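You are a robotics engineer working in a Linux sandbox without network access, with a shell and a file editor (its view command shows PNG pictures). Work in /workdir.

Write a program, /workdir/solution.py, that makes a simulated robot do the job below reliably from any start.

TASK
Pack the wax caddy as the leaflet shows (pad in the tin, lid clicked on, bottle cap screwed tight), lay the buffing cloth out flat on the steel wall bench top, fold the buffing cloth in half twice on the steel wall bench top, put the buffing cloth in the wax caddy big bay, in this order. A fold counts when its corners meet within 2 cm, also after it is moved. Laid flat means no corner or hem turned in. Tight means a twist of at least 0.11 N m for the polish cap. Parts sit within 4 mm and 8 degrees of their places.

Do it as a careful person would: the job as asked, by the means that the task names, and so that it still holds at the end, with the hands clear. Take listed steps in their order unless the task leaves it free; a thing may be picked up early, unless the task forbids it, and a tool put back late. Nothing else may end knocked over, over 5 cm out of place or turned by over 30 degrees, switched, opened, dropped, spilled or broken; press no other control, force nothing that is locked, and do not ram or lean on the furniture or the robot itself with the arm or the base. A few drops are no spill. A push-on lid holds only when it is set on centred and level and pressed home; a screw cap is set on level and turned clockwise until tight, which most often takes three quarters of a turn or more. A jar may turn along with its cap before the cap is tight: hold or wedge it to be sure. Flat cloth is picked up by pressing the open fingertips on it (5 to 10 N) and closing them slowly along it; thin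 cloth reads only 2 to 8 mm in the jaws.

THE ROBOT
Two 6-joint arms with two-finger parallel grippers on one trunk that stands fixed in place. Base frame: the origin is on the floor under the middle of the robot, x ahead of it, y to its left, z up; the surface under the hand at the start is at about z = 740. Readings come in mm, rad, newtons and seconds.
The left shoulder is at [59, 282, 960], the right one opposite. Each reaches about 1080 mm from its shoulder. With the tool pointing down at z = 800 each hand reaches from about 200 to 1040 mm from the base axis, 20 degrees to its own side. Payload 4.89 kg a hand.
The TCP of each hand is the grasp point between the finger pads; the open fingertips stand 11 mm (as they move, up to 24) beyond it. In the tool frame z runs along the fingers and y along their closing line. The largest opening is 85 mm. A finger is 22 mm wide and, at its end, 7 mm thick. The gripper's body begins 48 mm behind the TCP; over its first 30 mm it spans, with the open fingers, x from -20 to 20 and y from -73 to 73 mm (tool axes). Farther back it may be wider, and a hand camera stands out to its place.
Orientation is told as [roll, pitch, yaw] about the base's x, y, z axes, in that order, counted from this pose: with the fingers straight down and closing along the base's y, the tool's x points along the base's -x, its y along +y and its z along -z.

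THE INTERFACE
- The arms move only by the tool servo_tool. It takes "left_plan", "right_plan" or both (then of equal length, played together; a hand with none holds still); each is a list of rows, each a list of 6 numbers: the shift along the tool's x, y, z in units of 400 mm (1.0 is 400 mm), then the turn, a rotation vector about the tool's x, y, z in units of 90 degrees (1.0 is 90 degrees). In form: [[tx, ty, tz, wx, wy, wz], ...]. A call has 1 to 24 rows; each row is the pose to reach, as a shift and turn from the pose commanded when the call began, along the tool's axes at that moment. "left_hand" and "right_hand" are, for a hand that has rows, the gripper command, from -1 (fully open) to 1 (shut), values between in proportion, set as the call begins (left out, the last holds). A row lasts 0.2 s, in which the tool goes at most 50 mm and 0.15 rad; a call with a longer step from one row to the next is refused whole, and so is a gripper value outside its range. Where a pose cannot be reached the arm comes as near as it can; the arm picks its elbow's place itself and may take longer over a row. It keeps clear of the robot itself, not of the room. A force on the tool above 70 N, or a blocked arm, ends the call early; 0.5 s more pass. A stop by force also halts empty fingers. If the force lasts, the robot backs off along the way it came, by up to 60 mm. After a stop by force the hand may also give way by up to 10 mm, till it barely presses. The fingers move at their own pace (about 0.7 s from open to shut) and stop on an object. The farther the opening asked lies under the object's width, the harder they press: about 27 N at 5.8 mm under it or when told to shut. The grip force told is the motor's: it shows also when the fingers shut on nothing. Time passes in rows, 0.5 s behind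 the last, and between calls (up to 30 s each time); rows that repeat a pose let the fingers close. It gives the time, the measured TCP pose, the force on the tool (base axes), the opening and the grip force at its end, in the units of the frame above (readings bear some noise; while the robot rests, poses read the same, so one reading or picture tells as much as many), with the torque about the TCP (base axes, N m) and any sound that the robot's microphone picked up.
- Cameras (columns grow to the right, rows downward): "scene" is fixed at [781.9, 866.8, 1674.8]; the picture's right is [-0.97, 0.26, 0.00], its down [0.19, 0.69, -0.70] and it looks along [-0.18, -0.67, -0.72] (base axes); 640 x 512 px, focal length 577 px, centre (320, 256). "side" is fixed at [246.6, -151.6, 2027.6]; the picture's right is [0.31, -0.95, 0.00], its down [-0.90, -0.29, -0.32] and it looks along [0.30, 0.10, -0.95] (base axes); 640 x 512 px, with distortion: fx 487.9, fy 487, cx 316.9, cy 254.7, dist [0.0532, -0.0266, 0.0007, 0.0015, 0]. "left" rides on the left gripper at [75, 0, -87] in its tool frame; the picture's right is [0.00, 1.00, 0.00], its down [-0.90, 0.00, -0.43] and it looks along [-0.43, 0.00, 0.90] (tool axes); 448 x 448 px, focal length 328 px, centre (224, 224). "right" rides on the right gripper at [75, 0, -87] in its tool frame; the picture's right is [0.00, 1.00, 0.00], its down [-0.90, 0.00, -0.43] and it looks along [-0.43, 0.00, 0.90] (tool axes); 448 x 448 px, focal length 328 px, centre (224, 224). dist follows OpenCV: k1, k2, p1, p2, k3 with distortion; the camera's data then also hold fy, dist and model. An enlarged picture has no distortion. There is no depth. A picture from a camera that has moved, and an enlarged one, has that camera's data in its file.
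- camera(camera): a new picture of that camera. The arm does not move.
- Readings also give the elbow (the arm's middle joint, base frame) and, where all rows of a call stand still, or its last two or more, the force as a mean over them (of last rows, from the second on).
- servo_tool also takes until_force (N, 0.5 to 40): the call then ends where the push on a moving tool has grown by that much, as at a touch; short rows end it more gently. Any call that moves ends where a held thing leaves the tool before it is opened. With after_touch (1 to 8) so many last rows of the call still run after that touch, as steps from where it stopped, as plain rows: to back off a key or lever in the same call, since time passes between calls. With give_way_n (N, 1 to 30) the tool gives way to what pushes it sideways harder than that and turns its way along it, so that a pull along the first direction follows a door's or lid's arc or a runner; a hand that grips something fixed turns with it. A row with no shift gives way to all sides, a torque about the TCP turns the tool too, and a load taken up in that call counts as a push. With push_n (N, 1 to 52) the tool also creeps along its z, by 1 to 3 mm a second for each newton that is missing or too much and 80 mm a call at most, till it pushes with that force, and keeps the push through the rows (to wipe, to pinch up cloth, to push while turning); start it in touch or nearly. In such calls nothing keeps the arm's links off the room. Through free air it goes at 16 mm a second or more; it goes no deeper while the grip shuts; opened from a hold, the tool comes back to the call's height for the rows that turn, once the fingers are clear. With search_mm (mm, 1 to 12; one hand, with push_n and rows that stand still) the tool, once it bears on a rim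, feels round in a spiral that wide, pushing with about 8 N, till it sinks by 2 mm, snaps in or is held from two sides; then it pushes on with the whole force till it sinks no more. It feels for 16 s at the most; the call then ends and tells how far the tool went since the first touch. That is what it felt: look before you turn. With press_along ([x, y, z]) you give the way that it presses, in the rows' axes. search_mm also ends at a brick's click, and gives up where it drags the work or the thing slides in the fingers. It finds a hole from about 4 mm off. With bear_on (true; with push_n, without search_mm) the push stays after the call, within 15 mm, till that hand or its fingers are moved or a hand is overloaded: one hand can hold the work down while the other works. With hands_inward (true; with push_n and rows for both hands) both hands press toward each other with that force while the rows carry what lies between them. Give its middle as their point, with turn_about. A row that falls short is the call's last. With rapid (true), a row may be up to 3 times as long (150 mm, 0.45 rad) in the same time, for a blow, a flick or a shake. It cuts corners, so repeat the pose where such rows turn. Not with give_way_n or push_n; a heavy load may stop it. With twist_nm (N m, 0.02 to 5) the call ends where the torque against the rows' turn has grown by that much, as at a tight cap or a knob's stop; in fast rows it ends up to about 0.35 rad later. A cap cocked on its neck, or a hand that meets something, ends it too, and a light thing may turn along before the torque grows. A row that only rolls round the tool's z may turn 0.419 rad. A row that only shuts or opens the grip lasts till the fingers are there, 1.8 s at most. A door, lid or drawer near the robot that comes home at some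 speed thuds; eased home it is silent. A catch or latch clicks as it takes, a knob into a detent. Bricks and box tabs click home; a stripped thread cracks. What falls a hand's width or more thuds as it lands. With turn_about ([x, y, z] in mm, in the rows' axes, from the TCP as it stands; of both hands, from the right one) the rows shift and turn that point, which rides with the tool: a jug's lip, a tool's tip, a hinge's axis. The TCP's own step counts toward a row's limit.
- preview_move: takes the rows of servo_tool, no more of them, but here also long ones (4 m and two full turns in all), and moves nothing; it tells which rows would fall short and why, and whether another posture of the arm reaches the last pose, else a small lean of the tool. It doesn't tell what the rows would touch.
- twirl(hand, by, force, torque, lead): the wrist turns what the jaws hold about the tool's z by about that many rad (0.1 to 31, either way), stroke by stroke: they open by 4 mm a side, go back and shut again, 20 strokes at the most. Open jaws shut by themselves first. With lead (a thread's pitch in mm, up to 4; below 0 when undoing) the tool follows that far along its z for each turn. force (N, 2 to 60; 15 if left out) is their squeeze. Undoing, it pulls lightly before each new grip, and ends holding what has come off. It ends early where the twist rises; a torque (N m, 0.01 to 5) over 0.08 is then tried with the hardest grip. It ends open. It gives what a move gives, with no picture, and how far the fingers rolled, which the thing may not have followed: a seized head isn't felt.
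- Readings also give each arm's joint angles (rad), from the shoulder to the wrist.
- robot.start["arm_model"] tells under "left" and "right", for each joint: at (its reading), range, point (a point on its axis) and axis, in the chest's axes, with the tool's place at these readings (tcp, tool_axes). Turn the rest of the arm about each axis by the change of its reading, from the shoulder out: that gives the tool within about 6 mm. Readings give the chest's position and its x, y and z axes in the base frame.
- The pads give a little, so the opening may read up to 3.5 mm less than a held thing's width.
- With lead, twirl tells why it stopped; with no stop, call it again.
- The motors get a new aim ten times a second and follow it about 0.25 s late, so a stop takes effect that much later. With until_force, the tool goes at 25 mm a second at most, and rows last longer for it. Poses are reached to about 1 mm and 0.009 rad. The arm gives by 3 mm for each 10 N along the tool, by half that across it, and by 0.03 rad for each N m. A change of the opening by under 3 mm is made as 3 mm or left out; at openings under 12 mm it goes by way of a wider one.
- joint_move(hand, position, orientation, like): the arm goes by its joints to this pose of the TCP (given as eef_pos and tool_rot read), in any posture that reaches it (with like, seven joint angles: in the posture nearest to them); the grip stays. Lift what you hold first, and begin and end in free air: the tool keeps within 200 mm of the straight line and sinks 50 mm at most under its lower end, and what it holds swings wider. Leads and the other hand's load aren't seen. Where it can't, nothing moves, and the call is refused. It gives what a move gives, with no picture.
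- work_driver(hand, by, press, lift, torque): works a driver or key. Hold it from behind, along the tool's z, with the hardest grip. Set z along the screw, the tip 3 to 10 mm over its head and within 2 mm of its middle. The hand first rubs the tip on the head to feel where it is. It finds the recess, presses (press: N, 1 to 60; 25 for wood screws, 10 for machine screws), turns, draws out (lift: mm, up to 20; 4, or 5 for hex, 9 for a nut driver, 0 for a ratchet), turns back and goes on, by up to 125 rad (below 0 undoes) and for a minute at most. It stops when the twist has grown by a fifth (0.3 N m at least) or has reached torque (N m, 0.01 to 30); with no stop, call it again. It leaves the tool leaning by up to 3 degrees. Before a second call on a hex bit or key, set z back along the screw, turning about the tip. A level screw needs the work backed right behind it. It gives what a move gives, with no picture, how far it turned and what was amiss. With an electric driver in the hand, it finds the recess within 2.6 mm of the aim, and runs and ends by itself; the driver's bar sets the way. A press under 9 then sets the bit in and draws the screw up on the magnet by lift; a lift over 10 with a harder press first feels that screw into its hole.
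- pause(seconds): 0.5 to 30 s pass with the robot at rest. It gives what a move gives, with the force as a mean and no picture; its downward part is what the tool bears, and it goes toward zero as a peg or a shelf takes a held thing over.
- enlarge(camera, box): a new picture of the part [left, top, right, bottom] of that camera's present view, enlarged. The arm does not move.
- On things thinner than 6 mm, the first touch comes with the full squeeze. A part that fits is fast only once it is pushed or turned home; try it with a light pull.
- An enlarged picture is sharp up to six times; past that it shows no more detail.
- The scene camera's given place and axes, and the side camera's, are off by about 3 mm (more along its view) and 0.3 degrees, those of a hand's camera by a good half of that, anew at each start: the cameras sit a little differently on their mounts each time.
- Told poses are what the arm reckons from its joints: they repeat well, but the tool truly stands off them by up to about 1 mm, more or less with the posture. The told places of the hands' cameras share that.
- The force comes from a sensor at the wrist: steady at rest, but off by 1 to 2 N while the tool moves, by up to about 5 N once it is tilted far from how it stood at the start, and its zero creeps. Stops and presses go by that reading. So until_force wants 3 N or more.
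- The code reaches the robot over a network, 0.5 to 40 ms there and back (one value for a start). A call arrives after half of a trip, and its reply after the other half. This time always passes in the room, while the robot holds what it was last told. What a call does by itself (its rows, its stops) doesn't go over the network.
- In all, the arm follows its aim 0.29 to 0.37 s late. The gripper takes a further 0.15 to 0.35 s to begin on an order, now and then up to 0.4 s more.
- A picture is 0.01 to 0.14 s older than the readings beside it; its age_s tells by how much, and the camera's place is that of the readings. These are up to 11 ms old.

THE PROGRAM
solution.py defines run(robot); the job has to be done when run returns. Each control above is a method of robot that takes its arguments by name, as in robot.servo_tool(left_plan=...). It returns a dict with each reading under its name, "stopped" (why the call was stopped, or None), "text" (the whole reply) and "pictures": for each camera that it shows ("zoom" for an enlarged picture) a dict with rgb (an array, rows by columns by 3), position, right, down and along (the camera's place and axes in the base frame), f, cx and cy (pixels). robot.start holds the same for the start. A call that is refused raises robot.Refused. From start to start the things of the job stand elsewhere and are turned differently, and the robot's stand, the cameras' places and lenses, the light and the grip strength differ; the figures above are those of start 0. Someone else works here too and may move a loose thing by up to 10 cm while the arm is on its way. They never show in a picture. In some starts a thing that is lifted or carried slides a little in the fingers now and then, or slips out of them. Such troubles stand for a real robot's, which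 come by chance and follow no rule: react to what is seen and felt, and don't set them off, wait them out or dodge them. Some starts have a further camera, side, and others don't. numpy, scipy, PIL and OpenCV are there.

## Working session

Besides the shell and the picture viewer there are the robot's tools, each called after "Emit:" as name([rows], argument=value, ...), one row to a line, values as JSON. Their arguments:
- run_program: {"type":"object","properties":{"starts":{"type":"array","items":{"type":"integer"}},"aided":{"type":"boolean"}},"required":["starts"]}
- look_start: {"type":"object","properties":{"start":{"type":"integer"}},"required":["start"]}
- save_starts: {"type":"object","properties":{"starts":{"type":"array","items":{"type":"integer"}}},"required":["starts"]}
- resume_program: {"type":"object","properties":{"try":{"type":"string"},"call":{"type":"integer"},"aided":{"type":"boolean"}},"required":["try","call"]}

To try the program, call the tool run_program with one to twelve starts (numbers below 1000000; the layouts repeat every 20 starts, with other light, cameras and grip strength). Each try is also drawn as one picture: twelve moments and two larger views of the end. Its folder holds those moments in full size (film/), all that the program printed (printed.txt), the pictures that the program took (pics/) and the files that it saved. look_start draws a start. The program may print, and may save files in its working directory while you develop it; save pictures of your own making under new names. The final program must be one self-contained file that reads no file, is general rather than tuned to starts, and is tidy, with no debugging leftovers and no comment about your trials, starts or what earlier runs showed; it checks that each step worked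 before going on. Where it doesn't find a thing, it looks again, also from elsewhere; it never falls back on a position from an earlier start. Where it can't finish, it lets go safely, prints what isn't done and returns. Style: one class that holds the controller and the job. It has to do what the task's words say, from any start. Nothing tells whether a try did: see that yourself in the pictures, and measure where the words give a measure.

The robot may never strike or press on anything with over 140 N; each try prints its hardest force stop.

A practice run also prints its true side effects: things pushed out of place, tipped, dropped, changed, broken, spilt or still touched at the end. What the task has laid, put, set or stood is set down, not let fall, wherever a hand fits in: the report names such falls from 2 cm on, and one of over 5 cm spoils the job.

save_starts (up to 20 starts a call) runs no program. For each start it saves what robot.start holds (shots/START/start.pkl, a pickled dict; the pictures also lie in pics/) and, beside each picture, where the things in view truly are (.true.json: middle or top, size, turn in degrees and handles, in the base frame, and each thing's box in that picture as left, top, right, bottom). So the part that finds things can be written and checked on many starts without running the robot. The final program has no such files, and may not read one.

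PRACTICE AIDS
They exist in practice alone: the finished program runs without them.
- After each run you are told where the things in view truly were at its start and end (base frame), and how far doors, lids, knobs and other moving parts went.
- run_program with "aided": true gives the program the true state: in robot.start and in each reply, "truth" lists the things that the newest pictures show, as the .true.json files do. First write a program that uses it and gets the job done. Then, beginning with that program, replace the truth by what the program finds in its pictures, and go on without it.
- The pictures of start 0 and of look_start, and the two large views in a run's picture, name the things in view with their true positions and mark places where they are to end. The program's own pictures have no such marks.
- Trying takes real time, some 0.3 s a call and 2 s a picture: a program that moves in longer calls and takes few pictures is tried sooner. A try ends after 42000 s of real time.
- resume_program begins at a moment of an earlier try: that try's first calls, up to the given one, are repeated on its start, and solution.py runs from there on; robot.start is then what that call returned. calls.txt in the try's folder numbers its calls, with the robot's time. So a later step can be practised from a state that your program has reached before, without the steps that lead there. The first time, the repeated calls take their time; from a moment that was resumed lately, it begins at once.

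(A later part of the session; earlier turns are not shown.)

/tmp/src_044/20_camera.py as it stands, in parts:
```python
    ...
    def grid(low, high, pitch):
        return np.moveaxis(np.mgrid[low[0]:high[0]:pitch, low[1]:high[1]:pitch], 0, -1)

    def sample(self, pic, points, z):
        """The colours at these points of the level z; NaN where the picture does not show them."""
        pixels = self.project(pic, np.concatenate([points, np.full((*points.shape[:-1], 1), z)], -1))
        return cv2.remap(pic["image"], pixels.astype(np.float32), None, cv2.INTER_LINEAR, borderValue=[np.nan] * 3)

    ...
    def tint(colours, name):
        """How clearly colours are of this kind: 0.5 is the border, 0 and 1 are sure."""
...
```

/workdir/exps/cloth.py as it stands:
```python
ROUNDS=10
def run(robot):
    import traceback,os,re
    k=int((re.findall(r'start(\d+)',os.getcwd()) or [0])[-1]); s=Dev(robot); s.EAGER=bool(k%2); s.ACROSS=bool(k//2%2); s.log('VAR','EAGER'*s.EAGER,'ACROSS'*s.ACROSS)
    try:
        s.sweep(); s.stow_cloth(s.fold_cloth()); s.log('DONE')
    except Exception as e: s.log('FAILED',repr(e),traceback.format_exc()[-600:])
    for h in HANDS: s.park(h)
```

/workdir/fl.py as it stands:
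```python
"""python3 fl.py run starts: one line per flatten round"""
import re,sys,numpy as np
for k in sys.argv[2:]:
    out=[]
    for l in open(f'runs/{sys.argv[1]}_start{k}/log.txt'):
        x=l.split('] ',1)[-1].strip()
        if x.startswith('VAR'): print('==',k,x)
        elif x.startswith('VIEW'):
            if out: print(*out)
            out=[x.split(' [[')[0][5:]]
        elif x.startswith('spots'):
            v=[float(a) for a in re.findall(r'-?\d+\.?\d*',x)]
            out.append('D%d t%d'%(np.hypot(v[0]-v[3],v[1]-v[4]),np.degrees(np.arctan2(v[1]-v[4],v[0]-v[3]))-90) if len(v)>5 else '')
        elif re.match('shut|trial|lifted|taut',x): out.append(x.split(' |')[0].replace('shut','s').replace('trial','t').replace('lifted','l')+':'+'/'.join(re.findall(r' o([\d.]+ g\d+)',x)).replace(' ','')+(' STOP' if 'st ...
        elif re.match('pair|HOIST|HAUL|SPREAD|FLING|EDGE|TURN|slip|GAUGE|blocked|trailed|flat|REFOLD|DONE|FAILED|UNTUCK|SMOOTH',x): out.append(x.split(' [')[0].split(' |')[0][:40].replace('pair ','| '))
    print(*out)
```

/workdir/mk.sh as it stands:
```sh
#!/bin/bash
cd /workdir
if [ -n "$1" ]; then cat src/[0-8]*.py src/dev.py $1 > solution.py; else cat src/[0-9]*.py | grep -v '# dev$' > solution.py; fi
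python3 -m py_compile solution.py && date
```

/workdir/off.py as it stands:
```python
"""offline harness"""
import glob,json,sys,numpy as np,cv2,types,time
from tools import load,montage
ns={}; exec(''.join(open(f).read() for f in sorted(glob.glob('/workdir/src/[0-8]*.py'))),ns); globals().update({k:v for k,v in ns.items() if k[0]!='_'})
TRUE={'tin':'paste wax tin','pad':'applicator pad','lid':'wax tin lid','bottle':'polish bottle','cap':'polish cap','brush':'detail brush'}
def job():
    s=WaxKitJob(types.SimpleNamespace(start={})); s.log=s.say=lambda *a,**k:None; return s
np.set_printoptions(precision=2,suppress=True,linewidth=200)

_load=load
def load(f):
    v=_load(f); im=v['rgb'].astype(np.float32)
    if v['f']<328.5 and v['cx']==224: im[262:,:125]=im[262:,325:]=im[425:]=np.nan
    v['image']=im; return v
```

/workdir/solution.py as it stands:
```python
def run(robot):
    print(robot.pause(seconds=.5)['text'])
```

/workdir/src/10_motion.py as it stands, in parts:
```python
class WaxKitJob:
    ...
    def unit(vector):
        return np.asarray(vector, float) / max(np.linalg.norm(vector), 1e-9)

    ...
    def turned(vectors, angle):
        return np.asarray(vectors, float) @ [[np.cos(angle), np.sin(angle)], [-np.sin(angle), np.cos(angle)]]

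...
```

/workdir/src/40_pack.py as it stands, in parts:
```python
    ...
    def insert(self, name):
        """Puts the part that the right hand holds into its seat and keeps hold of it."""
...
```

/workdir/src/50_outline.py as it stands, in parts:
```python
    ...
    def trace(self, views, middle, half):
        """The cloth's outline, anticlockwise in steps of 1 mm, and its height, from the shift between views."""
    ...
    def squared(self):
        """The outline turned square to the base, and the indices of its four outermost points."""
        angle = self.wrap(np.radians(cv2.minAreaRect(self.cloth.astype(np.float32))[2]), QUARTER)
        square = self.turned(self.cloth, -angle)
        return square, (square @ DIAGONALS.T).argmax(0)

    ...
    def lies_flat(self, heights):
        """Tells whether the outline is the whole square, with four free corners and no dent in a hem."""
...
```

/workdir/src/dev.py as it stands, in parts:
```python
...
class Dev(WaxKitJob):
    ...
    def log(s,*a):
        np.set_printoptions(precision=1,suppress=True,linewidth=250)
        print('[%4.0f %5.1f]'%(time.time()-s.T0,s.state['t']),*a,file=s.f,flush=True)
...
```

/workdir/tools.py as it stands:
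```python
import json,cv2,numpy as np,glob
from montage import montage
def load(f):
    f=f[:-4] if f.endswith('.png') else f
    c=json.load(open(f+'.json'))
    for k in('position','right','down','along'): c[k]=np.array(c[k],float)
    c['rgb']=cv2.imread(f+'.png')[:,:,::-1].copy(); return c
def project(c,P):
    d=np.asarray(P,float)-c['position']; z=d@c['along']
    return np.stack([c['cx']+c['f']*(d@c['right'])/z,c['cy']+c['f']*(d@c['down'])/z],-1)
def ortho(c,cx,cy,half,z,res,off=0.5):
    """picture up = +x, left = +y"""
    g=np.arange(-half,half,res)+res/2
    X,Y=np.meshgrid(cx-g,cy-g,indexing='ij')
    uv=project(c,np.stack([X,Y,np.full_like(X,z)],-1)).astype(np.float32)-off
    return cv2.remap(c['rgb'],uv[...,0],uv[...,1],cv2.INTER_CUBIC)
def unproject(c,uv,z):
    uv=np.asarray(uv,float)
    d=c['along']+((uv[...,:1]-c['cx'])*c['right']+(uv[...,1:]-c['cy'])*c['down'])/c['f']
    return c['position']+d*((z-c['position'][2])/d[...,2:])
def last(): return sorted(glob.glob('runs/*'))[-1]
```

View /workdir/m1.png

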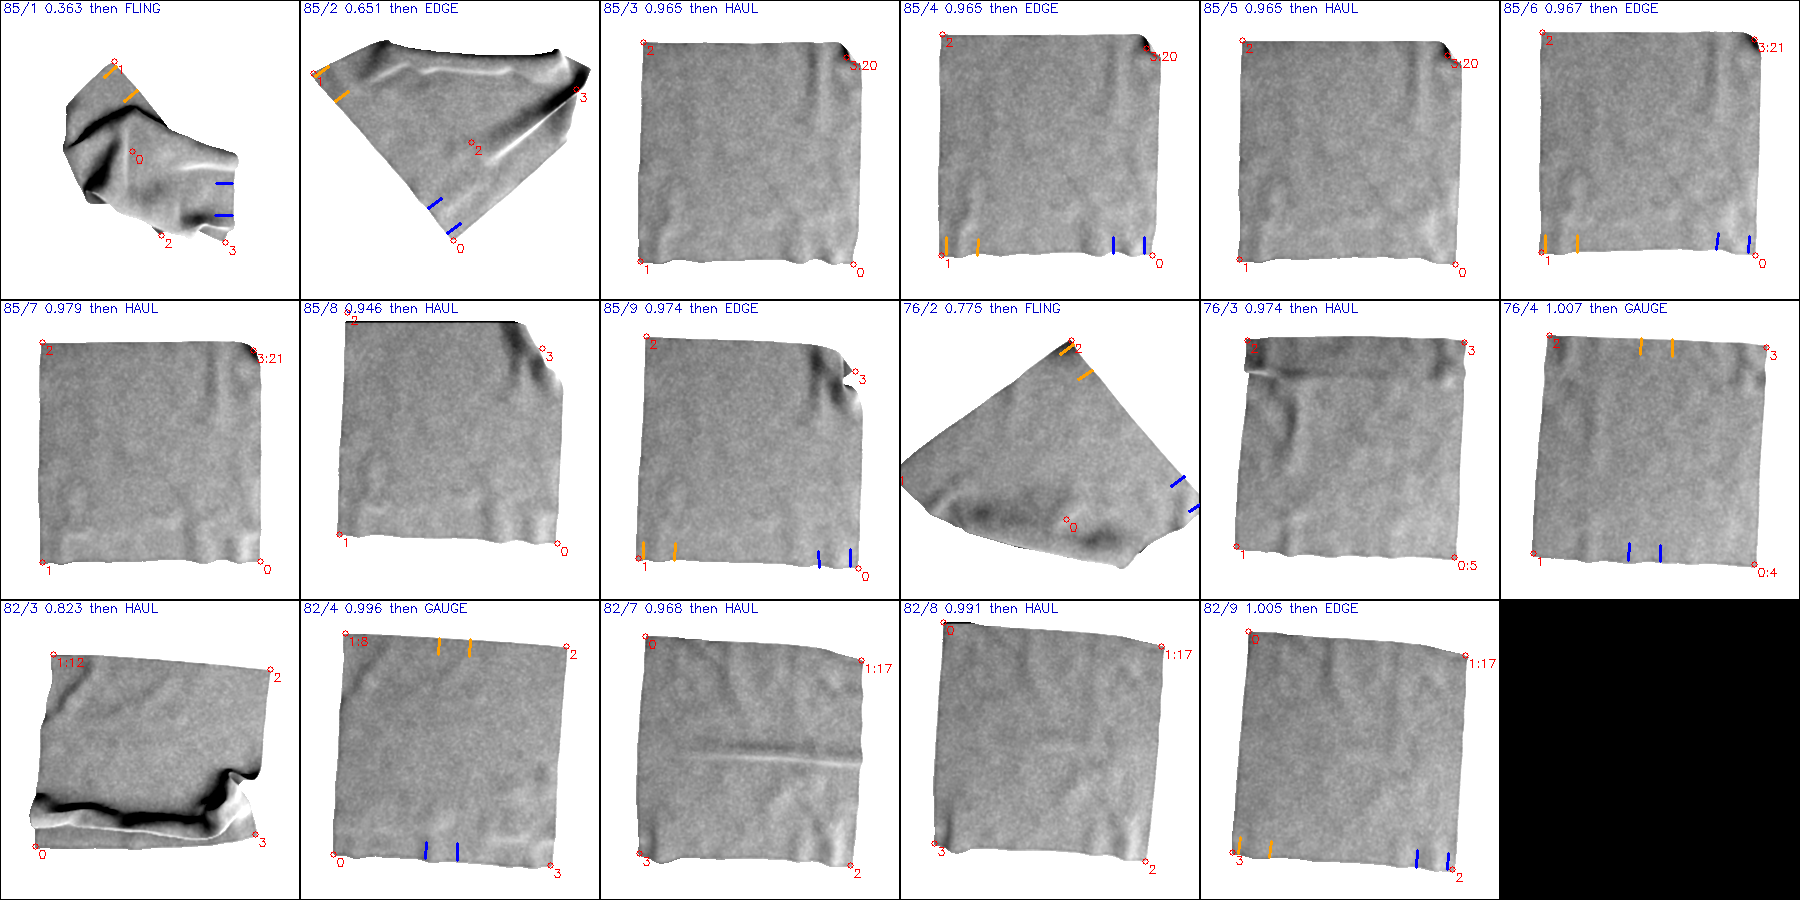

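```bash
cd /workdir; grep -A40 'GAUGE p38' runs/046_start76/log.txt | cut -c1-300; ls runs/046_start76 | grep png | tail -14; cat vs.py
```

```text
[1325 217.3] GAUGE p38 size [302.  301.7] spread 414 [[616, 182, 744], [601, -112, 743], [310, -91, 741], [326, 198, 741]] mid [[470.1, 190.5], [314.4, 52.6], [456.4, -106.3], [611.9, 35.4]] diff [-0.3 -1.8]
[1325 217.3] spots {'left': (array([600.,  36.]), -3), 'right': (array([326.,  52.]), -3)}
[1399 227.8] shut | l [600.9, 35.5, 765.7] F[-0.3, -0.9, 6.6] o2.9 g7.9 | r [327.2, 52.7, 765.8] F[0.0, -0.3, 6.7] o2.4 g16.2  
[1414 229.0] trial | l [600.6, 35.8, 782.3] F[0.2, 0.1, 0.2] o2.9 g7.5 | r [326.3, 52.0, 782.2] F[0.4, 0.5, -0.8] o2.4 g15.9  
[1535 237.5] fold1 laid | l [645.1, -23.6, 770.0] F[-0.8, 2.3, -3.3] o2.9 g7.7 | r [369.7, -23.3, 768.8] F[-0.9, -0.5, 1.6] o2.4 g16.4  
[1656 244.9] STRIP heel [357.8 -23. ] near [358.5 129. ] far [655.5 129. ] hinge [659.  -23.7]
[1656 244.9]    true [[654.0, 128.0, 746.0], [654.0, 123.0, 741.0], [359.0, 113.0, 748.0], [363.0, 130.0, 746.0]] 762.0
[1818 255.6] slip stop | l [363.3, 69.3, 767.6] F[1.6, -1.5, 2.9] o12.1 g0.0 | r [373.6, -19.7, 782.1] F[-0.7, 0.4, 1.3] o2.4 g16.3 stopped in row 4 (left hand): the held thing left the tool; the comman 
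[1876 258.7]   SHORT left 6 0.0 [365.  108.  767.5   0.9  -0.   -1.6] None
[1901 260.1] caught | l [365.0, 102.3, 767.5] F[1.4, -1.1, 2.3] o1.5 g39.5 | r [372.3, -22.0, 777.8] F[-0.7, -0.5, 1.6] o2.4 g16.2  
[1901 260.1]    true [[650.0, 126.0, 746.0], [651.0, 121.0, 741.0], [357.0, 113.0, 742.0], [370.0, 129.0, 767.0]] 771.0
[2058 268.4] FAR expected [551.7 123.3] seen [545.4 142.9]
[2058 268.4]    true [[542.0, 143.0, 746.0], [544.0, 138.0, 741.0], [387.0, 85.0, 794.0], [477.0, 129.0, 854.0]] 857.0
[2108 270.9] laid | l [538.4, 121.1, 772.6] F[1.0, -0.6, -2.4] o1.5 g39.6 | r [529.3, -4.0, 771.3] F[-1.3, 0.8, 1.9] o2.9 g16.8  
[2108 270.9]    true [[544.0, 145.0, 747.0], [546.0, 140.0, 741.0], [484.0, 135.0, 746.0], [538.0, 148.0, 768.0]] 782.0
[2184 284.9] GAUGE p44 size [152.6 154.7] spread 63 [[544, 145, 744], [546, 140, 741], [484, 135, 746], [546, 148, 747]] mid [[470.8, 134.1], [414.3, 42.7], [502.5, -15.6], [559.3, 72.1]] diff [-3.8 -4.4]
[2184 284.9] spots {'right': (array([448.,  -2.]), 58)}
[2324 295.8] shut | r [448.4, -1.7, 769.1] F[0.4, 1.2, 6.9] o2.4 g10.9  
[2341 297.1] trial | r [448.0, -2.0, 781.9] F[0.5, -0.2, -0.6] o2.0 g11.0  
[2468 304.3] in bay | r [630.9, -374.2, 775.0] F[0.2, 0.2, 0.4] o2.0 g11.0  
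[2533 317.1] GAUGE p47 size [152.9 159.6] spread 26 [[521, -234, 749], [523, -237, 745], [523, -260, 752], [527, -235, 753]] mid [[595.0, -238.8], [512.5, -311.7], [580.3, -392.0], [663.2, -321.5]] diff [-3.8 -4.5]
[2533 317.1] DONE
p035_view_cloth_.png
p036_view_cloth_.png
p037_view_cloth_.png
p038_gauge_.png
p039_gauge_.png
p040_view_strip_.png
p041_peek_caught.png
p042_fold_over_.png
p043_peek_laid.png
p044_gauge_.png
p045_gauge_.png
p046_spot_cloth_.png
p047_gauge_.png
p048_gauge_.png
"""python3 vs.py run start[:first[:last[:step]]] ... : plan views of the cloth at each VIEW"""
from off import *
import re,os
def tile(b,lab,half=200,px=300):
    d,n=os.path.dirname(b),int(os.path.basename(b)[1:4]); V=[load(glob.glob(d+'/p%03d_*.png'%(n+i))[0]) for i in range(5)]
    s=job(); m=np.array(V[1]['around'][:2]); p=2*half/px
    pts=s.grid(m-half,m+half,p)[:px,:px]; im=s.sample(V[1],pts,741); alt=s.sample(V[0],pts,741); im=np.nan_to_num(np.where(np.isnan(im),alt,im))
    g=im.mean(-1); mask=s.tint(cv2.GaussianBlur(im,(0,0),1),'purple')>.5
    g=cv2.GaussianBlur(g,(0,0),.7); mu=np.median(g[mask]) if mask.any() else 100
    o=np.where(mask,np.clip(150+(g/mu-1)*420,0,255),255).astype(np.uint8); im=cv2.cvtColor(o,cv2.COLOR_GRAY2BGR)
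    T=next((v['cloth'] for v in V if v.get('cloth')),None)
    for i,c in enumerate(T['own_corners'] if T else []):
        q=((np.array(c[:2])-(m-half))/p).astype(int); cv2.circle(im,(int(q[1]),int(q[0])),3,(0,0,255),1); cv2.putText(im,'%d'%i+(':%d'%(c[2]-740) if c[2]>743 else ''),(int(q[1])+3,int(q[0])+12),0,.4,(0,0,255),1)
    cv2.putText(im,lab,(3,12),0,.42,(200,0,0),1); cv2.rectangle(im,(0,0),(px-1,px-1),(0,0,0),1); return im,(lambda xy:tuple(int(q) for q in ((xy-m+half)/p)[::-1]))
def sheet(ims,cols=6):
    while len(ims)%cols: ims.append(ims[0]*0)
    cv2.imwrite('m1.png',np.vstack([np.hstack(ims[i:i+cols]) for i in range(0,len(ims),cols)]))
if __name__=='__main__':
    ims=[]
    for a in sys.argv[2:]:
        k,*sl=a.split(':'); d=f'runs/{sys.argv[1]}_start{k}'; L=open(d+'/log.txt').read().split('\n'); V=[]
        for i,l in enumerate(L):
            m=re.search(r'VIEW p(\d+) ([\d.]+)',l)
            if m:
                R='HOIST|FLING|EDGE|TURN|HAUL|GAUGE|FLIP'; rest=[]
                for x in L[i+1:]:
                    if 'VIEW' in x: break
                    rest.append(x)
                act=next((re.search(R,x).group(0) for x in rest if re.search(R,x)),'')
                sp=next(([float(a) for a in re.findall(r'-?\d+\.?\d*',x.split('spots')[1])] for x in rest if 'spots' in x),[])
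                V.append((glob.glob(d+'/p%03d_*.png'%int(m.group(1)))[0],f'{k}/{len(V)} {m.group(2)} then {act}',sp))
        for b,lab,sp in V[slice(*[int(x) if x else None for x in sl]) if sl else slice(None)]:
            im,px=tile(b,lab)
            for j in range(0,len(sp),3):
                for sg in (-1,1): cv2.line(im,*[px(np.array(sp[j:j+2])+job().turned([e,sg*21],np.radians(sp[j+2]))) for e in (-11,11)],(255,0,0) if j==0 else (0,160,255),2)
            ims.append(im)
    sheet(ims)
```

```bash
cd /workdir; for r in 040 041 042 043; do grep -h -i 'clamp\|caught\|shut\|jaw' runs/${r}_*/log.txt | cut -c1-200; done; cat > /tmp/ears.py <<'E'
import sys; sys.path.insert(0,'/workdir')
from off import *
import re,os
np.set_printoptions(precision=1,suppress=True,linewidth=220)
for d in sorted(glob.glob('runs/046*')+glob.glob('runs/044*')):
    for l in open(d+'/log.txt'):
        m=re.search(r'VIEW p(\d+) ([\d.]+)',l)
        if not m or float(m.group(2))<.93: continue
        n=int(m.group(1)); V=[load(glob.glob(d+'/p%03d_*.png'%(n+i))[0]) for i in range(5)]
        T=next((v['cloth'] for v in V if v.get('cloth')),None)
        if not T: continue
        s=job(); s.log=lambda *a:None; s.cloth,h=s.trace(V,np.array(V[1]['around'][:2]),270); sq,idx=s.squared(); O=np.array(T['own_corners'])
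        out=[]
        for i,w in zip(idx,DIAGONALS):
            blunt=np.ptp(sq[sq@w>(sq@w).max()-10]@s.turned(w,QUARTER)); k=np.linalg.norm(O[:,:2]-s.cloth[i],axis=1).argmin()
            r=h.take(i+np.arange(-6,7),mode='wrap').mean(); mx=h.take(i+np.arange(-20,21),mode='wrap').max()
            ang=np.radians(cv2.minAreaRect(s.cloth.astype(np.float32))[2]); inw=(s.cloth[i]-O[k,:2])@s.unit(s.cloth[i]-s.cloth.mean(0))
            if blunt>28 or r>4 or O[k,2]>746 or inw>6: out.append('c%d z%d in%.0f blunt%.0f r%.1f mx%.1f'%(k,O[k,2]-740,inw,blunt,r,mx))
        print(d[5:],n,m.group(2),'FLAT' if s.lies_flat(h) else '',' | '.join(out))
E
./mk.sh exps/cloth.py; python3 /tmp/ears.py
```

```text
[ 289 182.9] caught | l [396.0, 64.7, 767.8] F[-1.7, 4.6, -3.0] o2.6 g42.7 | r [402.5, -62.9, 780.6] F[1.0, 1.8, -0.2] o2.6 g42.8  
[ 289 182.9]    caught spread 281 [[401, 66, 765], [676, 80, 745], [681, 77, 742], [403, 86, 763]] 774.0
[ 291 182.9]    caught spread 281 [[401, 66, 765], [676, 80, 745], [681, 77, 742], [403, 86, 763]] 774.0
[ 341 183.3] caught | l [396.8, 62.5, 768.0] F[-1.7, 4.7, -3.0] o2.6 g42.8 | r [405.2, -63.7, 777.3] F[1.1, 2.1, -0.3] o2.6 g42.7  
[ 341 183.3]    caught spread 289 [[399, 84, 767], [682, 85, 745], [687, 82, 742], [404, 85, 761]] 771.0
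[ 331 182.9] caught | l [394.6, 53.6, 764.8] F[-1.3, 4.6, -2.5] o2.6 g42.8 | r [405.0, -62.3, 778.9] F[1.1, 2.0, -0.3] o2.6 g42.7  
[ 331 182.9]    caught spread 287 [[400, 88, 766], [681, 84, 745], [686, 81, 742], [400, 87, 752]] 772.0
[ 305 183.1] caught | l [397.4, 62.7, 767.8] F[-1.7, 4.8, -3.1] o2.6 g42.4 | r [405.2, -63.6, 777.7] F[0.9, 2.0, -0.2] o2.6 g42.9  
[ 305 183.1]    caught spread 290 [[398, 84, 768], [682, 84, 745], [687, 82, 742], [404, 84, 761]] 771.0
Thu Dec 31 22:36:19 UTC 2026
044_start66 33 0.950  
044_start66 38 0.946  
044_start66 43 0.970 FLAT 
044_start66 58 0.973 FLAT 
044_start69 33 0.950  c2 z2 in28 blunt28 r8.1 mx11.6
044_start69 43 0.982 FLAT 
044_start69 48 0.996 FLAT c2 z5 in2 blunt22 r4.8 mx8.0
044_start69 66 0.968  c1 z1 in27 blunt31 r5.2 mx12.4 | c2 z2 in2 blunt28 r4.3 mx7.5
044_start75 28 0.958  c0 z13 in3 blunt19 r8.6 mx14.0 | c1 z1 in13 blunt41 r3.2 mx3.7
044_start75 33 0.954  c0 z8 in3 blunt22 r5.8 mx6.8 | c2 z1 in-3 blunt28 r-0.0 mx2.8 | c1 z1 in13 blunt40 r3.3 mx4.5
044_start75 38 0.972  c0 z5 in3 blunt22 r4.7 mx5.8 | c1 z1 in13 blunt41 r3.3 mx4.5
044_start75 63 0.966  c0 z5 in1 blunt22 r5.7 mx7.8 | c1 z15 in5 blunt30 r8.4 mx10.4
046_start76 28 0.974  
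046_start76 33 1.007 FLAT 
046_start77 33 0.995 FLAT 
046_start77 56 0.988 FLAT c2 z12 in1 blunt21 r5.6 mx7.5 | c1 z7 in2 blunt22 r4.9 mx6.9
046_start79 33 0.981 FLAT c0 z9 in1 blunt23 r5.5 mx7.8
046_start79 56 0.987 FLAT c0 z8 in1 blunt25 r4.5 mx6.3
046_start80 33 0.973  c0 z1 in10 blunt22 r10.7 mx12.7
046_start80 38 0.991 FLAT 
046_start81 33 0.982 FLAT 
046_start81 61 0.975 FLAT c2 z4 in0 blunt23 r4.7 mx5.4
046_start82 33 0.996 FLAT c1 z8 in2 blunt22 r5.6 mx8.3
046_start82 51 0.968  c1 z17 in4 blunt27 r8.3 mx13.2
046_start82 56 0.991  c1 z17 in8 blunt23 r11.7 mx15.2
046_start82 61 1.005  c1 z17 in4 blunt28 r8.4 mx13.6
046_start83 33 0.963  
046_start83 38 0.976 FLAT 
046_start84 28 0.959  c0 z9 in2 blunt25 r6.6 mx8.8
046_start84 33 0.993 FLAT c0 z6 in3 blunt23 r5.1 mx6.5
046_start85 28 0.965  c3 z20 in11 blunt58 r6.0 mx8.4 | c1 z2 in0 blunt23 r4.5 mx6.4
046_start85 33 0.965  c3 z20 in11 blunt57 r6.5 mx8.7 | c1 z2 in0 blunt22 r4.5 mx7.4
046_start85 38 0.965  c3 z20 in10 blunt58 r6.6 mx8.7
046_start85 43 0.967  c3 z21 in5 blunt41 r9.4 mx16.8 | c1 z3 in1 blunt21 r4.2 mx6.9
046_start85 48 0.979  c3 z21 in6 blunt37 r13.7 mx15.0
046_start85 53 0.946  c3 z3 in22 blunt19 r-0.0 mx14.6 | c1 z3 in0 blunt21 r5.3 mx7.6
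046_start85 58 0.974  c3 z3 in5 blunt56 r1.3 mx11.8 | c1 z3 in1 blunt22 r4.2 mx5.7
```

```bash
cd /workdir
cat > /tmp/rough.py <<'E'
import sys; sys.path.insert(0,'/workdir')
from off import *
import re,os,pickle
np.set_printoptions(precision=1,suppress=True,linewidth=220)
R=[]
for d in sorted(glob.glob('runs/046*')+glob.glob('runs/044*')):
    L=open(d+'/log.txt').read().split('\n')
    for i,l in enumerate(L):
        m=re.search(r'VIEW p(\d+) ([\d.]+)',l)
        if not m: continue
        rest=[]
        for x in L[i+1:]:
            if 'VIEW' in x or 'GAUGE' in x: break
            rest.append(x)
        sp=next((x for x in rest if 'spots' in x),None); sh=next((x for x in rest if ' trial ' in x),None) or next((x for x in rest if ' shut ' in x),None)
        if not sp or not sh: continue
        v=[float(a) for a in re.findall(r'-?\d+\.?\d*',sp.split('spots')[1])]; o=[float(a) for a in re.findall(r' o([\d.]+)',sh)]
        taut=next((float(re.search(r'taut (\d+)',x).group(1)) for x in rest if 'taut' in x),0)
        n=int(m.group(1)); V=[load(glob.glob(d+'/p%03d_*.png'%(n+k))[0]) for k in range(5)]
        T=next((w['cloth'] for w in V if w.get('cloth')),None); s=job()
        for j in range(len(o)):
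            xy,yaw=np.array(v[3*j:3*j+2]),np.radians(v[3*j+2]); pts=xy+s.turned(s.grid((-15,-27),(15,27),1.),yaw); f=[]
            for p in V:
                c=cv2.GaussianBlur(s.sample(p,pts,742),(0,0),1.2); mask=ndimage.binary_erosion(s.tint(c,'purple')>.5,iterations=3,border_value=1)
                g=np.log(np.nan_to_num(c.sum(-1))+10)
                if mask.sum()>200: f.append(np.ptp(np.percentile(g[mask],(2,98))))
            dist=np.linalg.norm(np.array(T['own_corners'])[:,:2]-xy,axis=1).min() if T else -1
            R.append((np.median(f) if f else -1,o[j],taut,dist,d[5:],n,j))
R.sort(); pickle.dump(R,open('/tmp/rough.pk','wb'))
for a,b in zip((0,.06,.1,.15,.2,.3,.45,.7),(.06,.1,.15,.2,.3,.45,.7,9)):
    Q=[r for r in R if a<=r[0]<b]; print(a,b,len(Q),'thick',sum(r[1]>3.05 for r in Q),'lost',sum(r[1]<1.3 for r in Q),'at corner',sum(0<r[3]<45 for r in Q),'thick|lost at corner',sum(0<r[3]<45 and not 1.3<r[1]<3.05 for r in Q))
for r in R:
    if r[4] in('046_start86','046_start78'): print('%.2f'%r[0],r[1:3],round(r[3]),r[4:])
E
python3 /tmp/rough.py
```

```text
0 0.06 5 thick 0 lost 0 at corner 5 thick|lost at corner 0
0.06 0.1 68 thick 4 lost 5 at corner 45 thick|lost at corner 1
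0.1 0.15 103 thick 7 lost 11 at corner 65 thick|lost at corner 10
0.15 0.2 61 thick 10 lost 3 at corner 42 thick|lost at corner 9
0.2 0.3 51 thick 10 lost 3 at corner 38 thick|lost at corner 10
0.3 0.45 51 thick 10 lost 5 at corner 31 thick|lost at corner 7
0.45 0.7 24 thick 9 lost 0 at corner 20 thick|lost at corner 9
0.7 9 8 thick 2 lost 0 at corner 8 thick|lost at corner 2
0.06 (2.4, 167.0) 33 ('046_start86', 28, 1)
0.08 (2.4, 180.0) 34 ('046_start86', 23, 1)
0.09 (0.0, 0) 63 ('046_start78', 48, 1)
0.09 (2.4, 0) 34 ('046_start86', 48, 1)
0.09 (2.9, 214.0) 32 ('046_start78', 58, 0)
0.11 (2.4, 231.0) 34 ('046_start78', 53, 1)
0.14 (2.0, 219.0) 34 ('046_start86', 43, 1)
0.14 (2.4, 167.0) 45 ('046_start86', 28, 0)
0.15 (2.8, 178.0) 34 ('046_start86', 38, 1)
0.15 (2.9, 214.0) 29 ('046_start78', 58, 1)
0.16 (2.8, 137.0) 34 ('046_start86', 33, 1)
0.16 (2.4, 213.0) 31 ('046_start78', 23, 1)
0.19 (2.4, 0) 36 ('046_start86', 13, 0)
0.21 (2.4, 281.0) 34 ('046_start78', 28, 0)
0.25 (2.9, 296.0) 33 ('046_start78', 43, 0)
0.25 (2.4, 354.0) 34 ('046_start86', 18, 1)
0.28 (3.5, 173.0) 29 ('046_start78', 38, 1)
0.29 (2.8, 180.0) 34 ('046_start86', 23, 0)
0.31 (2.4, 173.0) 33 ('046_start78', 38, 0)
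0.32 (1.6, 375.0) 32 ('046_start78', 33, 0)
0.32 (2.4, 0) 31 ('046_start78', 48, 0)
0.35 (2.8, 178.0) 32 ('046_start86', 38, 0)
0.38 (3.2, 137.0) 16 ('046_start86', 33, 0)
0.41 (3.2, 231.0) 38 ('046_start78', 53, 0)
0.42 (2.4, 354.0) 31 ('046_start86', 18, 0)
0.43 (3.6, 0) 42 ('046_start86', 53, 0)
0.45 (2.4, 375.0) 28 ('046_start78', 33, 1)
0.46 (2.9, 0) 12 ('046_start78', 13, 0)
0.54 (3.2, 281.0) 28 ('046_start78', 28, 1)
0.63 (2.8, 0) 34 ('046_start86', 48, 0)
0.64 (3.5, 296.0) 3 ('046_start78', 43, 1)
0.71 (2.9, 0) 37 ('046_start78', 18, 0)
0.77 (2.4, 219.0) 36 ('046_start86', 43, 0)
0.91 (2.4, 213.0) 30 ('046_start78', 23, 0)
1.30 (3.2, 0) 34 ('046_start86', 58, 0)
```

```bash
cd /workdir; cat > /tmp/pairs.py <<'E'
import sys; sys.path.insert(0,'/workdir')
from off import *
import re,os,pickle
np.set_printoptions(precision=1,suppress=True,linewidth=220)
for d in sorted(glob.glob('runs/046*')):
    L=open(d+'/log.txt').read().split('\n')
    for i,l in enumerate(L):
        m=re.search(r'VIEW p(\d+) ([\d.]+) \S+ \S+ (.*?) (\[\[.*\]\])',l)
        if not m or float(m.group(2))>.9: continue
        rest=[]
        for x in L[i+1:]:
            if 'VIEW' in x or 'GAUGE' in x: break
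            rest.append(x)
        O=np.array(eval(m.group(4)))[:,:2]; good={int(k):float(a) for a,k in re.findall(r'([\d.]+)T(\d)',m.group(3)) if float(a)<2.5}
        P=[]
        for a in good:
            for b in good:
                if a<b:
                    v=O[a]-O[b]; P.append('%d%d%s D%.0f t%.0f'%(a,b,'adj' if (b-a)%2 else 'diag',np.linalg.norm(v),abs(np.degrees((np.arctan2(v[1],v[0]))%np.pi-np.pi/2))))
        taut=next((re.search(r'taut (\d+)',x).group(1) for x in rest if 'taut' in x),'')
        pair=next((x.split('pair')[1] for x in rest if 'pair' in x),''); act=' '.join(re.findall('HOIST|HAUL',' '.join(rest)))
        print(d[-2:],m.group(1),m.group(2),'|',pair,act,taut,'|',P)
E
python3 /tmp/pairs.py
```

```text
76 13 0.312 |  56.0 -1 HOIST  | []
76 18 0.322 |  7.0 -1  330 | []
76 23 0.775 |  2.1 1  213 | ['13diag D418 t6', '12adj D294 t37', '23adj D287 t51']
77 13 0.311 |  25.6 1 HOIST  | []
77 18 0.322 |  6.3 -1  336 | ['13diag D315 t45']
77 23 0.450 |  1.3 1  213 | ['23adj D216 t54', '12adj D293 t28', '13diag D387 t6']
77 28 0.818 |  HAUL  | ['12adj D292 t1', '13diag D382 t41', '23adj D257 t89', '01adj D230 t90', '02diag D376 t39', '03adj D290 t4']
77 41 0.400 |  5.5 -1  217 | []
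77 46 0.333 |  4.4 1  213 | []
77 64 0.398 |  7.1 -1  216 | []
78 13 0.307 |  21.1 1 HOIST  | []
78 18 0.269 |  13.6 -1 HOIST  | []
78 23 0.320 |  4.4 -1  213 | ['13diag D237 t63', '01adj D243 t51', '03adj D49 t26']
78 28 0.658 |  3.1 -1  281 | ['13diag D292 t38']
78 33 0.525 |  5.9 -1  375 | ['13diag D351 t5']
78 38 0.436 |  5.5 -1  173 | ['13diag D398 t5']
78 43 0.332 |  7.9 -1  296 | []
78 48 0.506 |  6.8 1   | []
78 53 0.516 |  8.8 -1  231 | []
78 58 0.747 |  6.5 1  214 | []
79 13 0.307 |  32.6 -1 HOIST  | []
79 18 0.295 |  8.7 -1  277 | ['13diag D217 t61']
79 23 0.685 |  1.3 1  212 | ['23adj D296 t62', '13diag D396 t17', '12adj D284 t32']
79 28 0.866 |  HAUL  | ['13diag D390 t42', '12adj D234 t89', '23adj D289 t5']
79 41 0.395 |  9.7 -1  214 | []
79 46 0.762 |  1.7 1  212 | ['23adj D296 t56', '12adj D296 t43', '13diag D384 t7']
79 51 0.843 |  HAUL  | ['23adj D292 t5', '12adj D251 t88', '13diag D395 t44', '02diag D382 t39', '01adj D287 t2', '03adj D267 t89']
79 64 0.397 |  9.4 -1   | []
80 13 0.303 |  45.3 1 HOIST  | []
80 18 0.351 |  7.4 -1  360 | ['13diag D309 t49']
80 23 0.669 |  2.5 1  213 | ['23adj D255 t45']
80 46 0.395 |  8.1 -1   | []
80 51 0.490 |  6.9 -1  215 | ['13diag D283 t90']
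80 56 0.428 |  3.2 -1  214 | ['03adj D289 t0']
80 61 0.560 |  3.4 -1  214 | ['01adj D272 t57', '03adj D293 t0', '13diag D271 t58']
81 13 0.305 |  49.4 -1 HOIST  | []
81 18 0.326 |  4.7 -1  355 | ['13diag D303 t53']
81 23 0.588 |  2.0 1  212 | ['23adj D235 t41', '13diag D417 t1', '12adj D289 t34']
81 28 0.863 |  HAUL  | ['03adj D258 t90', '01adj D295 t1', '02diag D390 t41', '13diag D393 t42', '12adj D261 t89', '23adj D291 t0']
81 41 0.392 |  8.0 -1  213 | []
81 46 0.413 |  8.1 1  295 | []
81 51 0.466 |  4.9 1  213 | []
81 56 0.835 |  HAUL  | ['03adj D286 t6', '02diag D384 t35', '01adj D251 t84', '23adj D251 t83', '13diag D381 t47', '12adj D291 t6']
82 13 0.297 |  66.0 1 HOIST  | []
82 18 0.283 |  12.7 1  315 | ['13diag D216 t62']
82 23 0.425 |  2.0 -1  212 | ['23adj D197 t33', '02diag D115 t15', '03adj D288 t16']
82 28 0.823 |  HAUL  | ['23adj D220 t85', '02diag D392 t37', '03adj D294 t3']
82 41 0.511 |  2.6 -1  213 | ['02diag D297 t90']
82 46 0.443 |  4.2 -1  202 | ['02diag D280 t2']
83 13 0.310 |  29.8 1 HOIST  | []
83 18 0.289 |  1.8 -1  344 | ['13diag D282 t31']
83 23 0.376 |  3.0 1  214 | ['23adj D258 t32', '12adj D222 t39', '13diag D392 t0']
83 28 0.839 |  HAUL  | ['23adj D288 t6', '13diag D377 t42', '12adj D283 t89', '03adj D229 t88', '02diag D393 t41', '01adj D290 t5']
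83 46 0.393 |  9.2 -1  207 | []
83 51 0.334 |  7.5 1  185 | []
83 56 0.360 |  4.8 1  200 | []
83 61 0.387 |  4.8 1  215 | []
84 13 0.323 |  33.6 1 HOIST  | []
84 18 0.334 |  2.7 -1  356 | ['13diag D294 t44']
84 23 0.664 |  2.2 1  214 | ['23adj D287 t50', '13diag D418 t7', '12adj D287 t37']
84 41 0.508 |  3.4 -1  215 | ['03adj D296 t89']
84 46 0.460 |  5.6 -1  214 | ['03adj D294 t1']
84 51 0.469 |  5.8 -1  214 | ['02diag D296 t0']
84 56 0.556 |  4.1 1  242 | ['12adj D270 t55']
84 61 0.481 |  4.7 1  268 | ['23adj D82 t82', '03adj D184 t44', '02diag D241 t60']
85 13 0.307 |  49.7 1 HOIST  | []
85 18 0.363 |  6.3 1  334 | ['13diag D283 t58']
85 23 0.651 |  2.9 -1  207 | ['01adj D290 t50']
86 13 0.302 |  20.5 1 HOIST  | []
86 18 0.279 |  5.6 -1  354 | ['13diag D223 t26', '01adj D97 t56', '03adj D147 t7']
86 23 0.631 |  2.2 1  180 | ['23adj D242 t29', '12adj D239 t28', '13diag D423 t1']
86 28 0.570 |  5.4 -1  167 | ['01adj D239 t78']
86 33 0.618 |  4.6 1  137 | ['01adj D226 t87']
86 38 0.650 |  1.8 1  178 | ['02diag D336 t40', '01adj D236 t90', '12adj D258 t4']
86 43 0.624 |  5.0 -1  219 | ['01adj D241 t80', '02diag D323 t51', '12adj D245 t3']
86 48 0.331 |  3.7 -1   | ['02diag D209 t32']
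86 53 0.201 |  20.5 1 HOIST  | []
86 58 0.184 |  22.2 1 HOIST  | []
87 13 0.399 |  15.8 1 HOIST  | ['01adj D211 t40']
87 18 0.316 |  2.6 -1  333 | ['13diag D258 t52', '03adj D129 t1', '01adj D203 t82']
87 24 0.634 |  10.9 -1  209 | ['03adj D291 t40']
87 29 0.613 |  8.6 -1  218 | []
87 34 0.482 |  8.6 1  182 | []
87 39 0.431 |  12.4 -1   | []
87 44 0.443 |  10.5 -1   | []
87 49 0.429 |  13.5 1 HOIST  | []
87 54 0.193 |  29.1 -1 HOIST  | []
87 59 0.203 |  14.2 1 HOIST  | []
```

```bash
cd /workdir; python3 fl.py 046 77 79 80 81 83 84 | grep -v 'p13\|p18\|p23\|p28' | cut -c1-230; python3 vs.py 046 78:0:1 76:0:2 77:0:2 79:0:2 80:0:2 81:0:2 84:0:2 85:0:2 87:0:1 83:0:2; cat exps/body_z2.py | head -40
```

```text
== 77 VAR EAGER
p33 0.995 0.99 748.0 0.8T1 0.8T2 1.1T0 1.5T3 flat? side 291 dent 2 raised 3 True GAUGE p38 size D271 t-92 s:2.4g37/2.8g5 t:2.4g37/2.8g4 REFOLD
p41 0.400 0.52 753.0 0.5 2.0T3 2.2 4.3 | 5.5 -1 SPREAD D232 t-60 s:2.8g36/2.0g13 t:2.8g37/2.0g13 l:2.8g36/2.0g13 taut 217:2.8g36/2.0g13 STOP EDGE
p46 0.333 0.34 766.0 0.2T2 2.2 3.4T3 3.4T1 3.8 | 4.4 1 SPREAD D226 t-22 s:2.4g37/2.4g14 t:2.4g36/2.4g14 l:2.4g36/2.4g14 taut 213:2.4g36/2.4g13 STOP FLING
p51 0.913 0.91 763.0 0.6T3 0.8T0 2.2T1 2.9T2 7.6 flat? side 257 dent 4 raised 6 True HAUL
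p56 0.988 0.98 752.0 0.5T3 0.6T0 1.9T1 2.6T2 flat? side 285 dent 2 raised 6 True GAUGE p61 size D270 t-81 s:2.8g11/2.4g37 t:2.8g11/2.4g36 REFOLD
p64 0.398 0.5 753.0 0.8 1.0T0 2.7 4.5 | 7.1 -1 SPREAD D230 t-61 s:2.4g36/2.0g36 t:2.4g36/2.0g37 l:2.4g36/1.6g37 taut 216:2.4g36/1.6g37 STOP EDGE FAILED Unfinished('the cloth could not b
== 79 VAR EAGER ACROSS
p33 0.981 0.98 750.0 0.9T1 1.0T3 1.0T2 2.5T0 flat? side 287 dent 1 raised 5 True GAUGE p38 size D271 t-93 s:4.4g3/2.3g29 t:2.3g33/2.3g29 REFOLD
p41 0.395 0.51 755.0 0.8 3.4T0 3.7 5.2 | 9.7 -1 SPREAD D222 t59 s:2.9g9/2.3g33 t:2.3g9/2.3g32 l:2.3g9/2.3g33 taut 214:2.3g8/2.3g32 STOP EDGE
p46 0.762 0.77 766.0 0.6T2 0.8T3 1.5T1 12.3 | 1.7 1 SPREAD D234 t-55 s:2.9g5/2.9g13 t:2.9g4/2.3g12 l:2.9g5/2.3g12 taut 212:2.9g5/2.3g13 STOP FLING
p51 0.843 0.85 766.0 0.6T2 1.0T1 1.0T3 1.6T0 6.4 HAUL
p56 0.987 0.98 748.0 0.8T1 0.8T3 1.1T2 1.9T0 flat? side 288 dent 1 raised 5 True GAUGE p61 size D274 t-89 s:2.9g14/2.9g10 t:2.9g14/2.9g10 REFOLD
p64 0.397 0.5 754.0 0.7 2.9 3.2T0 5.0 | 9.4 -1 SPREAD D222 t60 s:8.1g5/2.3g32 slip stop t:0.0g26/2.3g32 FAILED Unfinished('the cloth could not b
== 80 VAR
slip stop
p33 0.973 0.98 753.0 1.4T3 1.5T2 2.0T1 5.1 flat? side 280 dent 2 raised 11 True HAUL
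p38 0.991 1.0 750.0 1.4T2 1.5T3 1.8T1 1.8T0 flat? side 281 dent 1 raised 3 True GAUGE p43 size D273 t-91 s:2.7g6/2.4g36 t:2.7g6/2.4g36 REFOLD
p46 0.395 0.5 754.0 0.6 2.2T1 3.7 5.6 | 8.1 -1 SPREAD D212 t64 s:4.1g8/0.8g3
p51 0.490 0.5 754.0 1.1T1 1.8T3 4.6 4.9 | 6.9 -1 SPREAD D223 t-269 s:4.1g23/3.2g7 t:4.1g24/3.2g6 l:4.1g23/2.7g6 taut 215:4.1g23/2.7g5 STOP FLING
p56 0.428 0.44 765.0 1.2 1.3T0 1.9T3 5.3 5.4 | 3.2 -1 SPREAD D231 t0 s:4.1g36/2.4g36 t:3.5g37/2.4g36 l:3.5g36/2.4g36 taut 214:3.5g36/2.4g37 STOP EDGE
p61 0.560 0.56 768.0 1.5T0 1.6T1 1.8T3 2.1 | 3.4 -1 SPREAD D232 t0 s:4.3g36/2.4g36 t:4.3g37/2.4g36 l:4.3g36/2.4g36 taut 214:4.3g37/2.4g36 STOP EDGE FAILED Unfinished('the cloth could not b
== 81 VAR EAGER
p33 0.982 0.99 746.0 0.3T0 0.7T3 1.7T2 1.7T1 flat? side 290 dent 1 raised 3 True GAUGE p38 size D270 t-90 s:2.5g35/3.2g4 t:2.5g35/2.9g3 REFOLD
p41 0.392 0.51 754.0 0.4 1.3T0 3.2 5.3 | 8.0 -1 SPREAD D230 t-63 s:2.5g35/2.5g35 t:2.5g36/2.5g36 l:2.5g35/2.5g35 taut 213:2.5g35/2.5g35 STOP EDGE
p46 0.413 0.43 771.0 0.8T1 3.3 4.6T0 4.8T3 5.5 | 8.1 1 SPREAD D172 t42 s:2.9g13/2.5g35 t:2.9g13/2.5g35 l:2.9g13/2.5g35 taut 295:2.9g13/2.5g35 STOP FLING
p51 0.466 0.48 767.0 1.3T3 2.6 2.9T0 4.3 4.5 | 4.9 1 SPREAD D223 t-62 s:4.0g3/4.0g6 t:2.5g35/2.5g36 l:2.5g35/2.5g35 taut 213:2.5g35/2.5g35 STOP FLING
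p56 0.835 0.85 764.0 1.2T3 1.4T0 1.4T2 1.6T1 7.0 HAUL
p61 0.975 0.99 749.0 1.3T0 1.4T1 1.6T3 1.9T2 flat? side 289 dent 3 raised 5 True GAUGE p66 size D268 t-96 s:2.5g27/2.5g35 t:2.5g27/2.5g36 REFOLD FAILED Unfinished('the cloth could not b
== 83 VAR EAGER ACROSS
p33 0.963 0.98 750.0 0.8T3 1.1T0 1.3T2 1.6T1 flat? side 284 dent 1 raised 3 True HAUL
p38 0.976 0.99 747.0 0.8T3 1.0T0 1.6T2 1.9T1 flat? side 290 dent 1 raised 3 True GAUGE p43 size D269 t-87 s:2.3g20/3.6g1 t:2.3g20/2.3g20 REFOLD
p46 0.393 0.5 754.0 0.3 2.0T0 3.4 5.7 | 9.2 -1 SPREAD D220 t61 s:5.3g20/2.6g6 t:5.3g20/2.6g6 l:5.0g21/2.6g6 taut 207:5.0g20/2.6g6 STOP EDGE
p51 0.334 0.35 774.0 0.9 4.6 5.7 6.0 6.4 | 7.5 1 SPREAD D206 t27 s:5.6g3/3.6g20 t:5.6g3/3.6g21 l:5.3g3/3.6g20 taut 185:5.6g4/3.6g21 STOP FLING
p56 0.360 0.37 779.0 1.2 3.5 4.1 6.0T0 7.5 | 4.8 1 SPREAD D215 t-1 s:4.0g21/4.3g21 t:4.0g21/4.0g20 l:4.0g20/4.0g20 taut 200:4.0g21/4.3g20 STOP FLING
p61 0.387 0.41 782.0 1.7 3.1 3.6T1 6.2 7.7 | 4.8 1 SPREAD D235 t0 s:4.3g13/2.6g4 t:4.3g13/2.6g4 l:4.3g13/2.6g4 taut 215:5.0g13/2.6g4 STOP FLING FAILED Unfinished('the cloth could not b
== 84 VAR
p33 0.993 1.0 750.0 0.8T3 1.2T2 1.6T1 2.2T0 flat? side 290 dent 2 raised 5 True GAUGE p38 size D271 t-87 s:2.3g38/2.3g38 t:2.3g37/2.3g38 REFOLD
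p41 0.508 0.52 754.0 1.1T3 1.4T0 4.0 4.6 | 3.4 -1 SPREAD D239 t89 s:3.5g37/2.9g5 t:3.5g37/2.9g4 l:3.5g37/2.9g4 taut 215:3.5g38/2.9g5 STOP FLING
p46 0.460 0.47 760.0 1.3 1.5T3 2.1T0 4.3 4.5 | 5.6 -1 SPREAD D236 t0 s:3.5g37/2.3g37 t:3.5g38/2.3g37 l:3.5g38/2.3g38 taut 214:3.5g38/2.3g37 STOP EDGE
p51 0.469 0.48 777.0 1.8T0 2.0T2 2.2 3.8 5.7 | 5.8 -1 SPREAD D237 t0 s:3.5g38/2.3g18 t:3.5g37/2.3g17 l:3.5g38/2.3g16 taut 214:3.5g38/2.3g17 STOP EDGE
p56 0.556 0.57 771.0 1.6T1 1.6 2.0T2 2.5T0 | 4.1 1 SPREAD D207 t-51 s:3.5g7/3.5g9 t:3.5g5/2.9g6 l:3.2g5/2.9g6 taut 242:3.2g4/2.9g6 STOP FLING
p61 0.481 0.5 781.0 0.9T3 1.3T2 2.0T0 2.0 2.9T1 | 4.7 1 SPREAD D228 t3 s:3.2g9/2.3g31 t:3.2g10/2.3g30 l:2.9g9/2.3g30 taut 268:2.9g9/2.3g30 STOP FLING FAILED Unfinished('the cloth could not b
    O=s.own(); near=np.argsort(O[:,0])[:2]; far=np.argsort(O[:,0])[2:]; C=O[near].mean(0)[:2]; ell=np.array([1,-1])/np.sqrt(2)
    ins=g('ins',34); P=C+ins*ell; yaw=d(-45); G=g('G',36); push=g('push',7)
    s.touch({'left':(P,yaw)},G,push); s.stand({'left':0},rows=2,push_n=push); see('shut')
    RH=now('right')[1]; H=now('right')[0]; RL=Rotation.from_euler('z',yaw)
    def pair(x,z,dx=0,dz=0,dy=0): return (np.array([x+P[0]-H[0]+dx,P[1]+dy,TABLE+z+dz]),RL),(np.array([x,H[1],TABLE+z+g('rz',6)]),RH)
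    def go(*Q,**k): glide({'left':[q[0] for q in Q],'right':[q[1] for q in Q]},**k)
    dy=g('dy',-12)
    go(pair(H[0]+10,50,0,0,dy),step=12); s.stand({'left':0}); see('lifted'); peek('lifted',[*P,770],110)
    x0=g('x0',400); dz=g('dz',-15)
    go(pair(H[0]+60,180,-6,dz/2,dy),pair(x0-g('drag',90),310,-12,dz,dy),step=30); see('hung'); peek('hung',[x0-90,P[1]-50,890],200)
    go(pair(x0-g('drag',90)+20,278,-12,dz,dy),pair(x0+30,265,-12,dz,dy),pair(x0+150,200,-16,dz/2,dy),pair(x0+200,150,-18,dz/2,dy),step=25); peek('half',[x0+100,P[1]-50,800],200)
    O=s.own(); F=O[far].mean(0)[:2]; xe=F[0]+12; ye=F[1]-C[1]
    go(pair(xe+140,140,-6,0,dy),pair(xe+60,70,0,0,dy),step=20); see('coming',half=110)
    O=s.own(); F=O[far].mean(0)[:2]; xe=F[0]+12; ye=F[1]-C[1]
    go(pair(xe+20,28,0,0,ye+dy/2),pair(xe,g('zend',7),0,0,ye),step=12); see('laid'); peek('laid',[xe+60,P[1]-50,750],130)
    s.stand({'left':g('open',30),'right':20}); report('open'); p,R=now('right'); q=p+R.apply([0,0,18.])+[0,-8,0]; pl=now('left')[0]
    glide({'left':[(pl+[0,0,25],RL),(pl+[0,0,90],RL)],'right':[(q,R),(q+[0,0,70],R)]},step=12); s.park('right'); top('FOLD2','left',np.array([xe+65,P[1]-50]))
```

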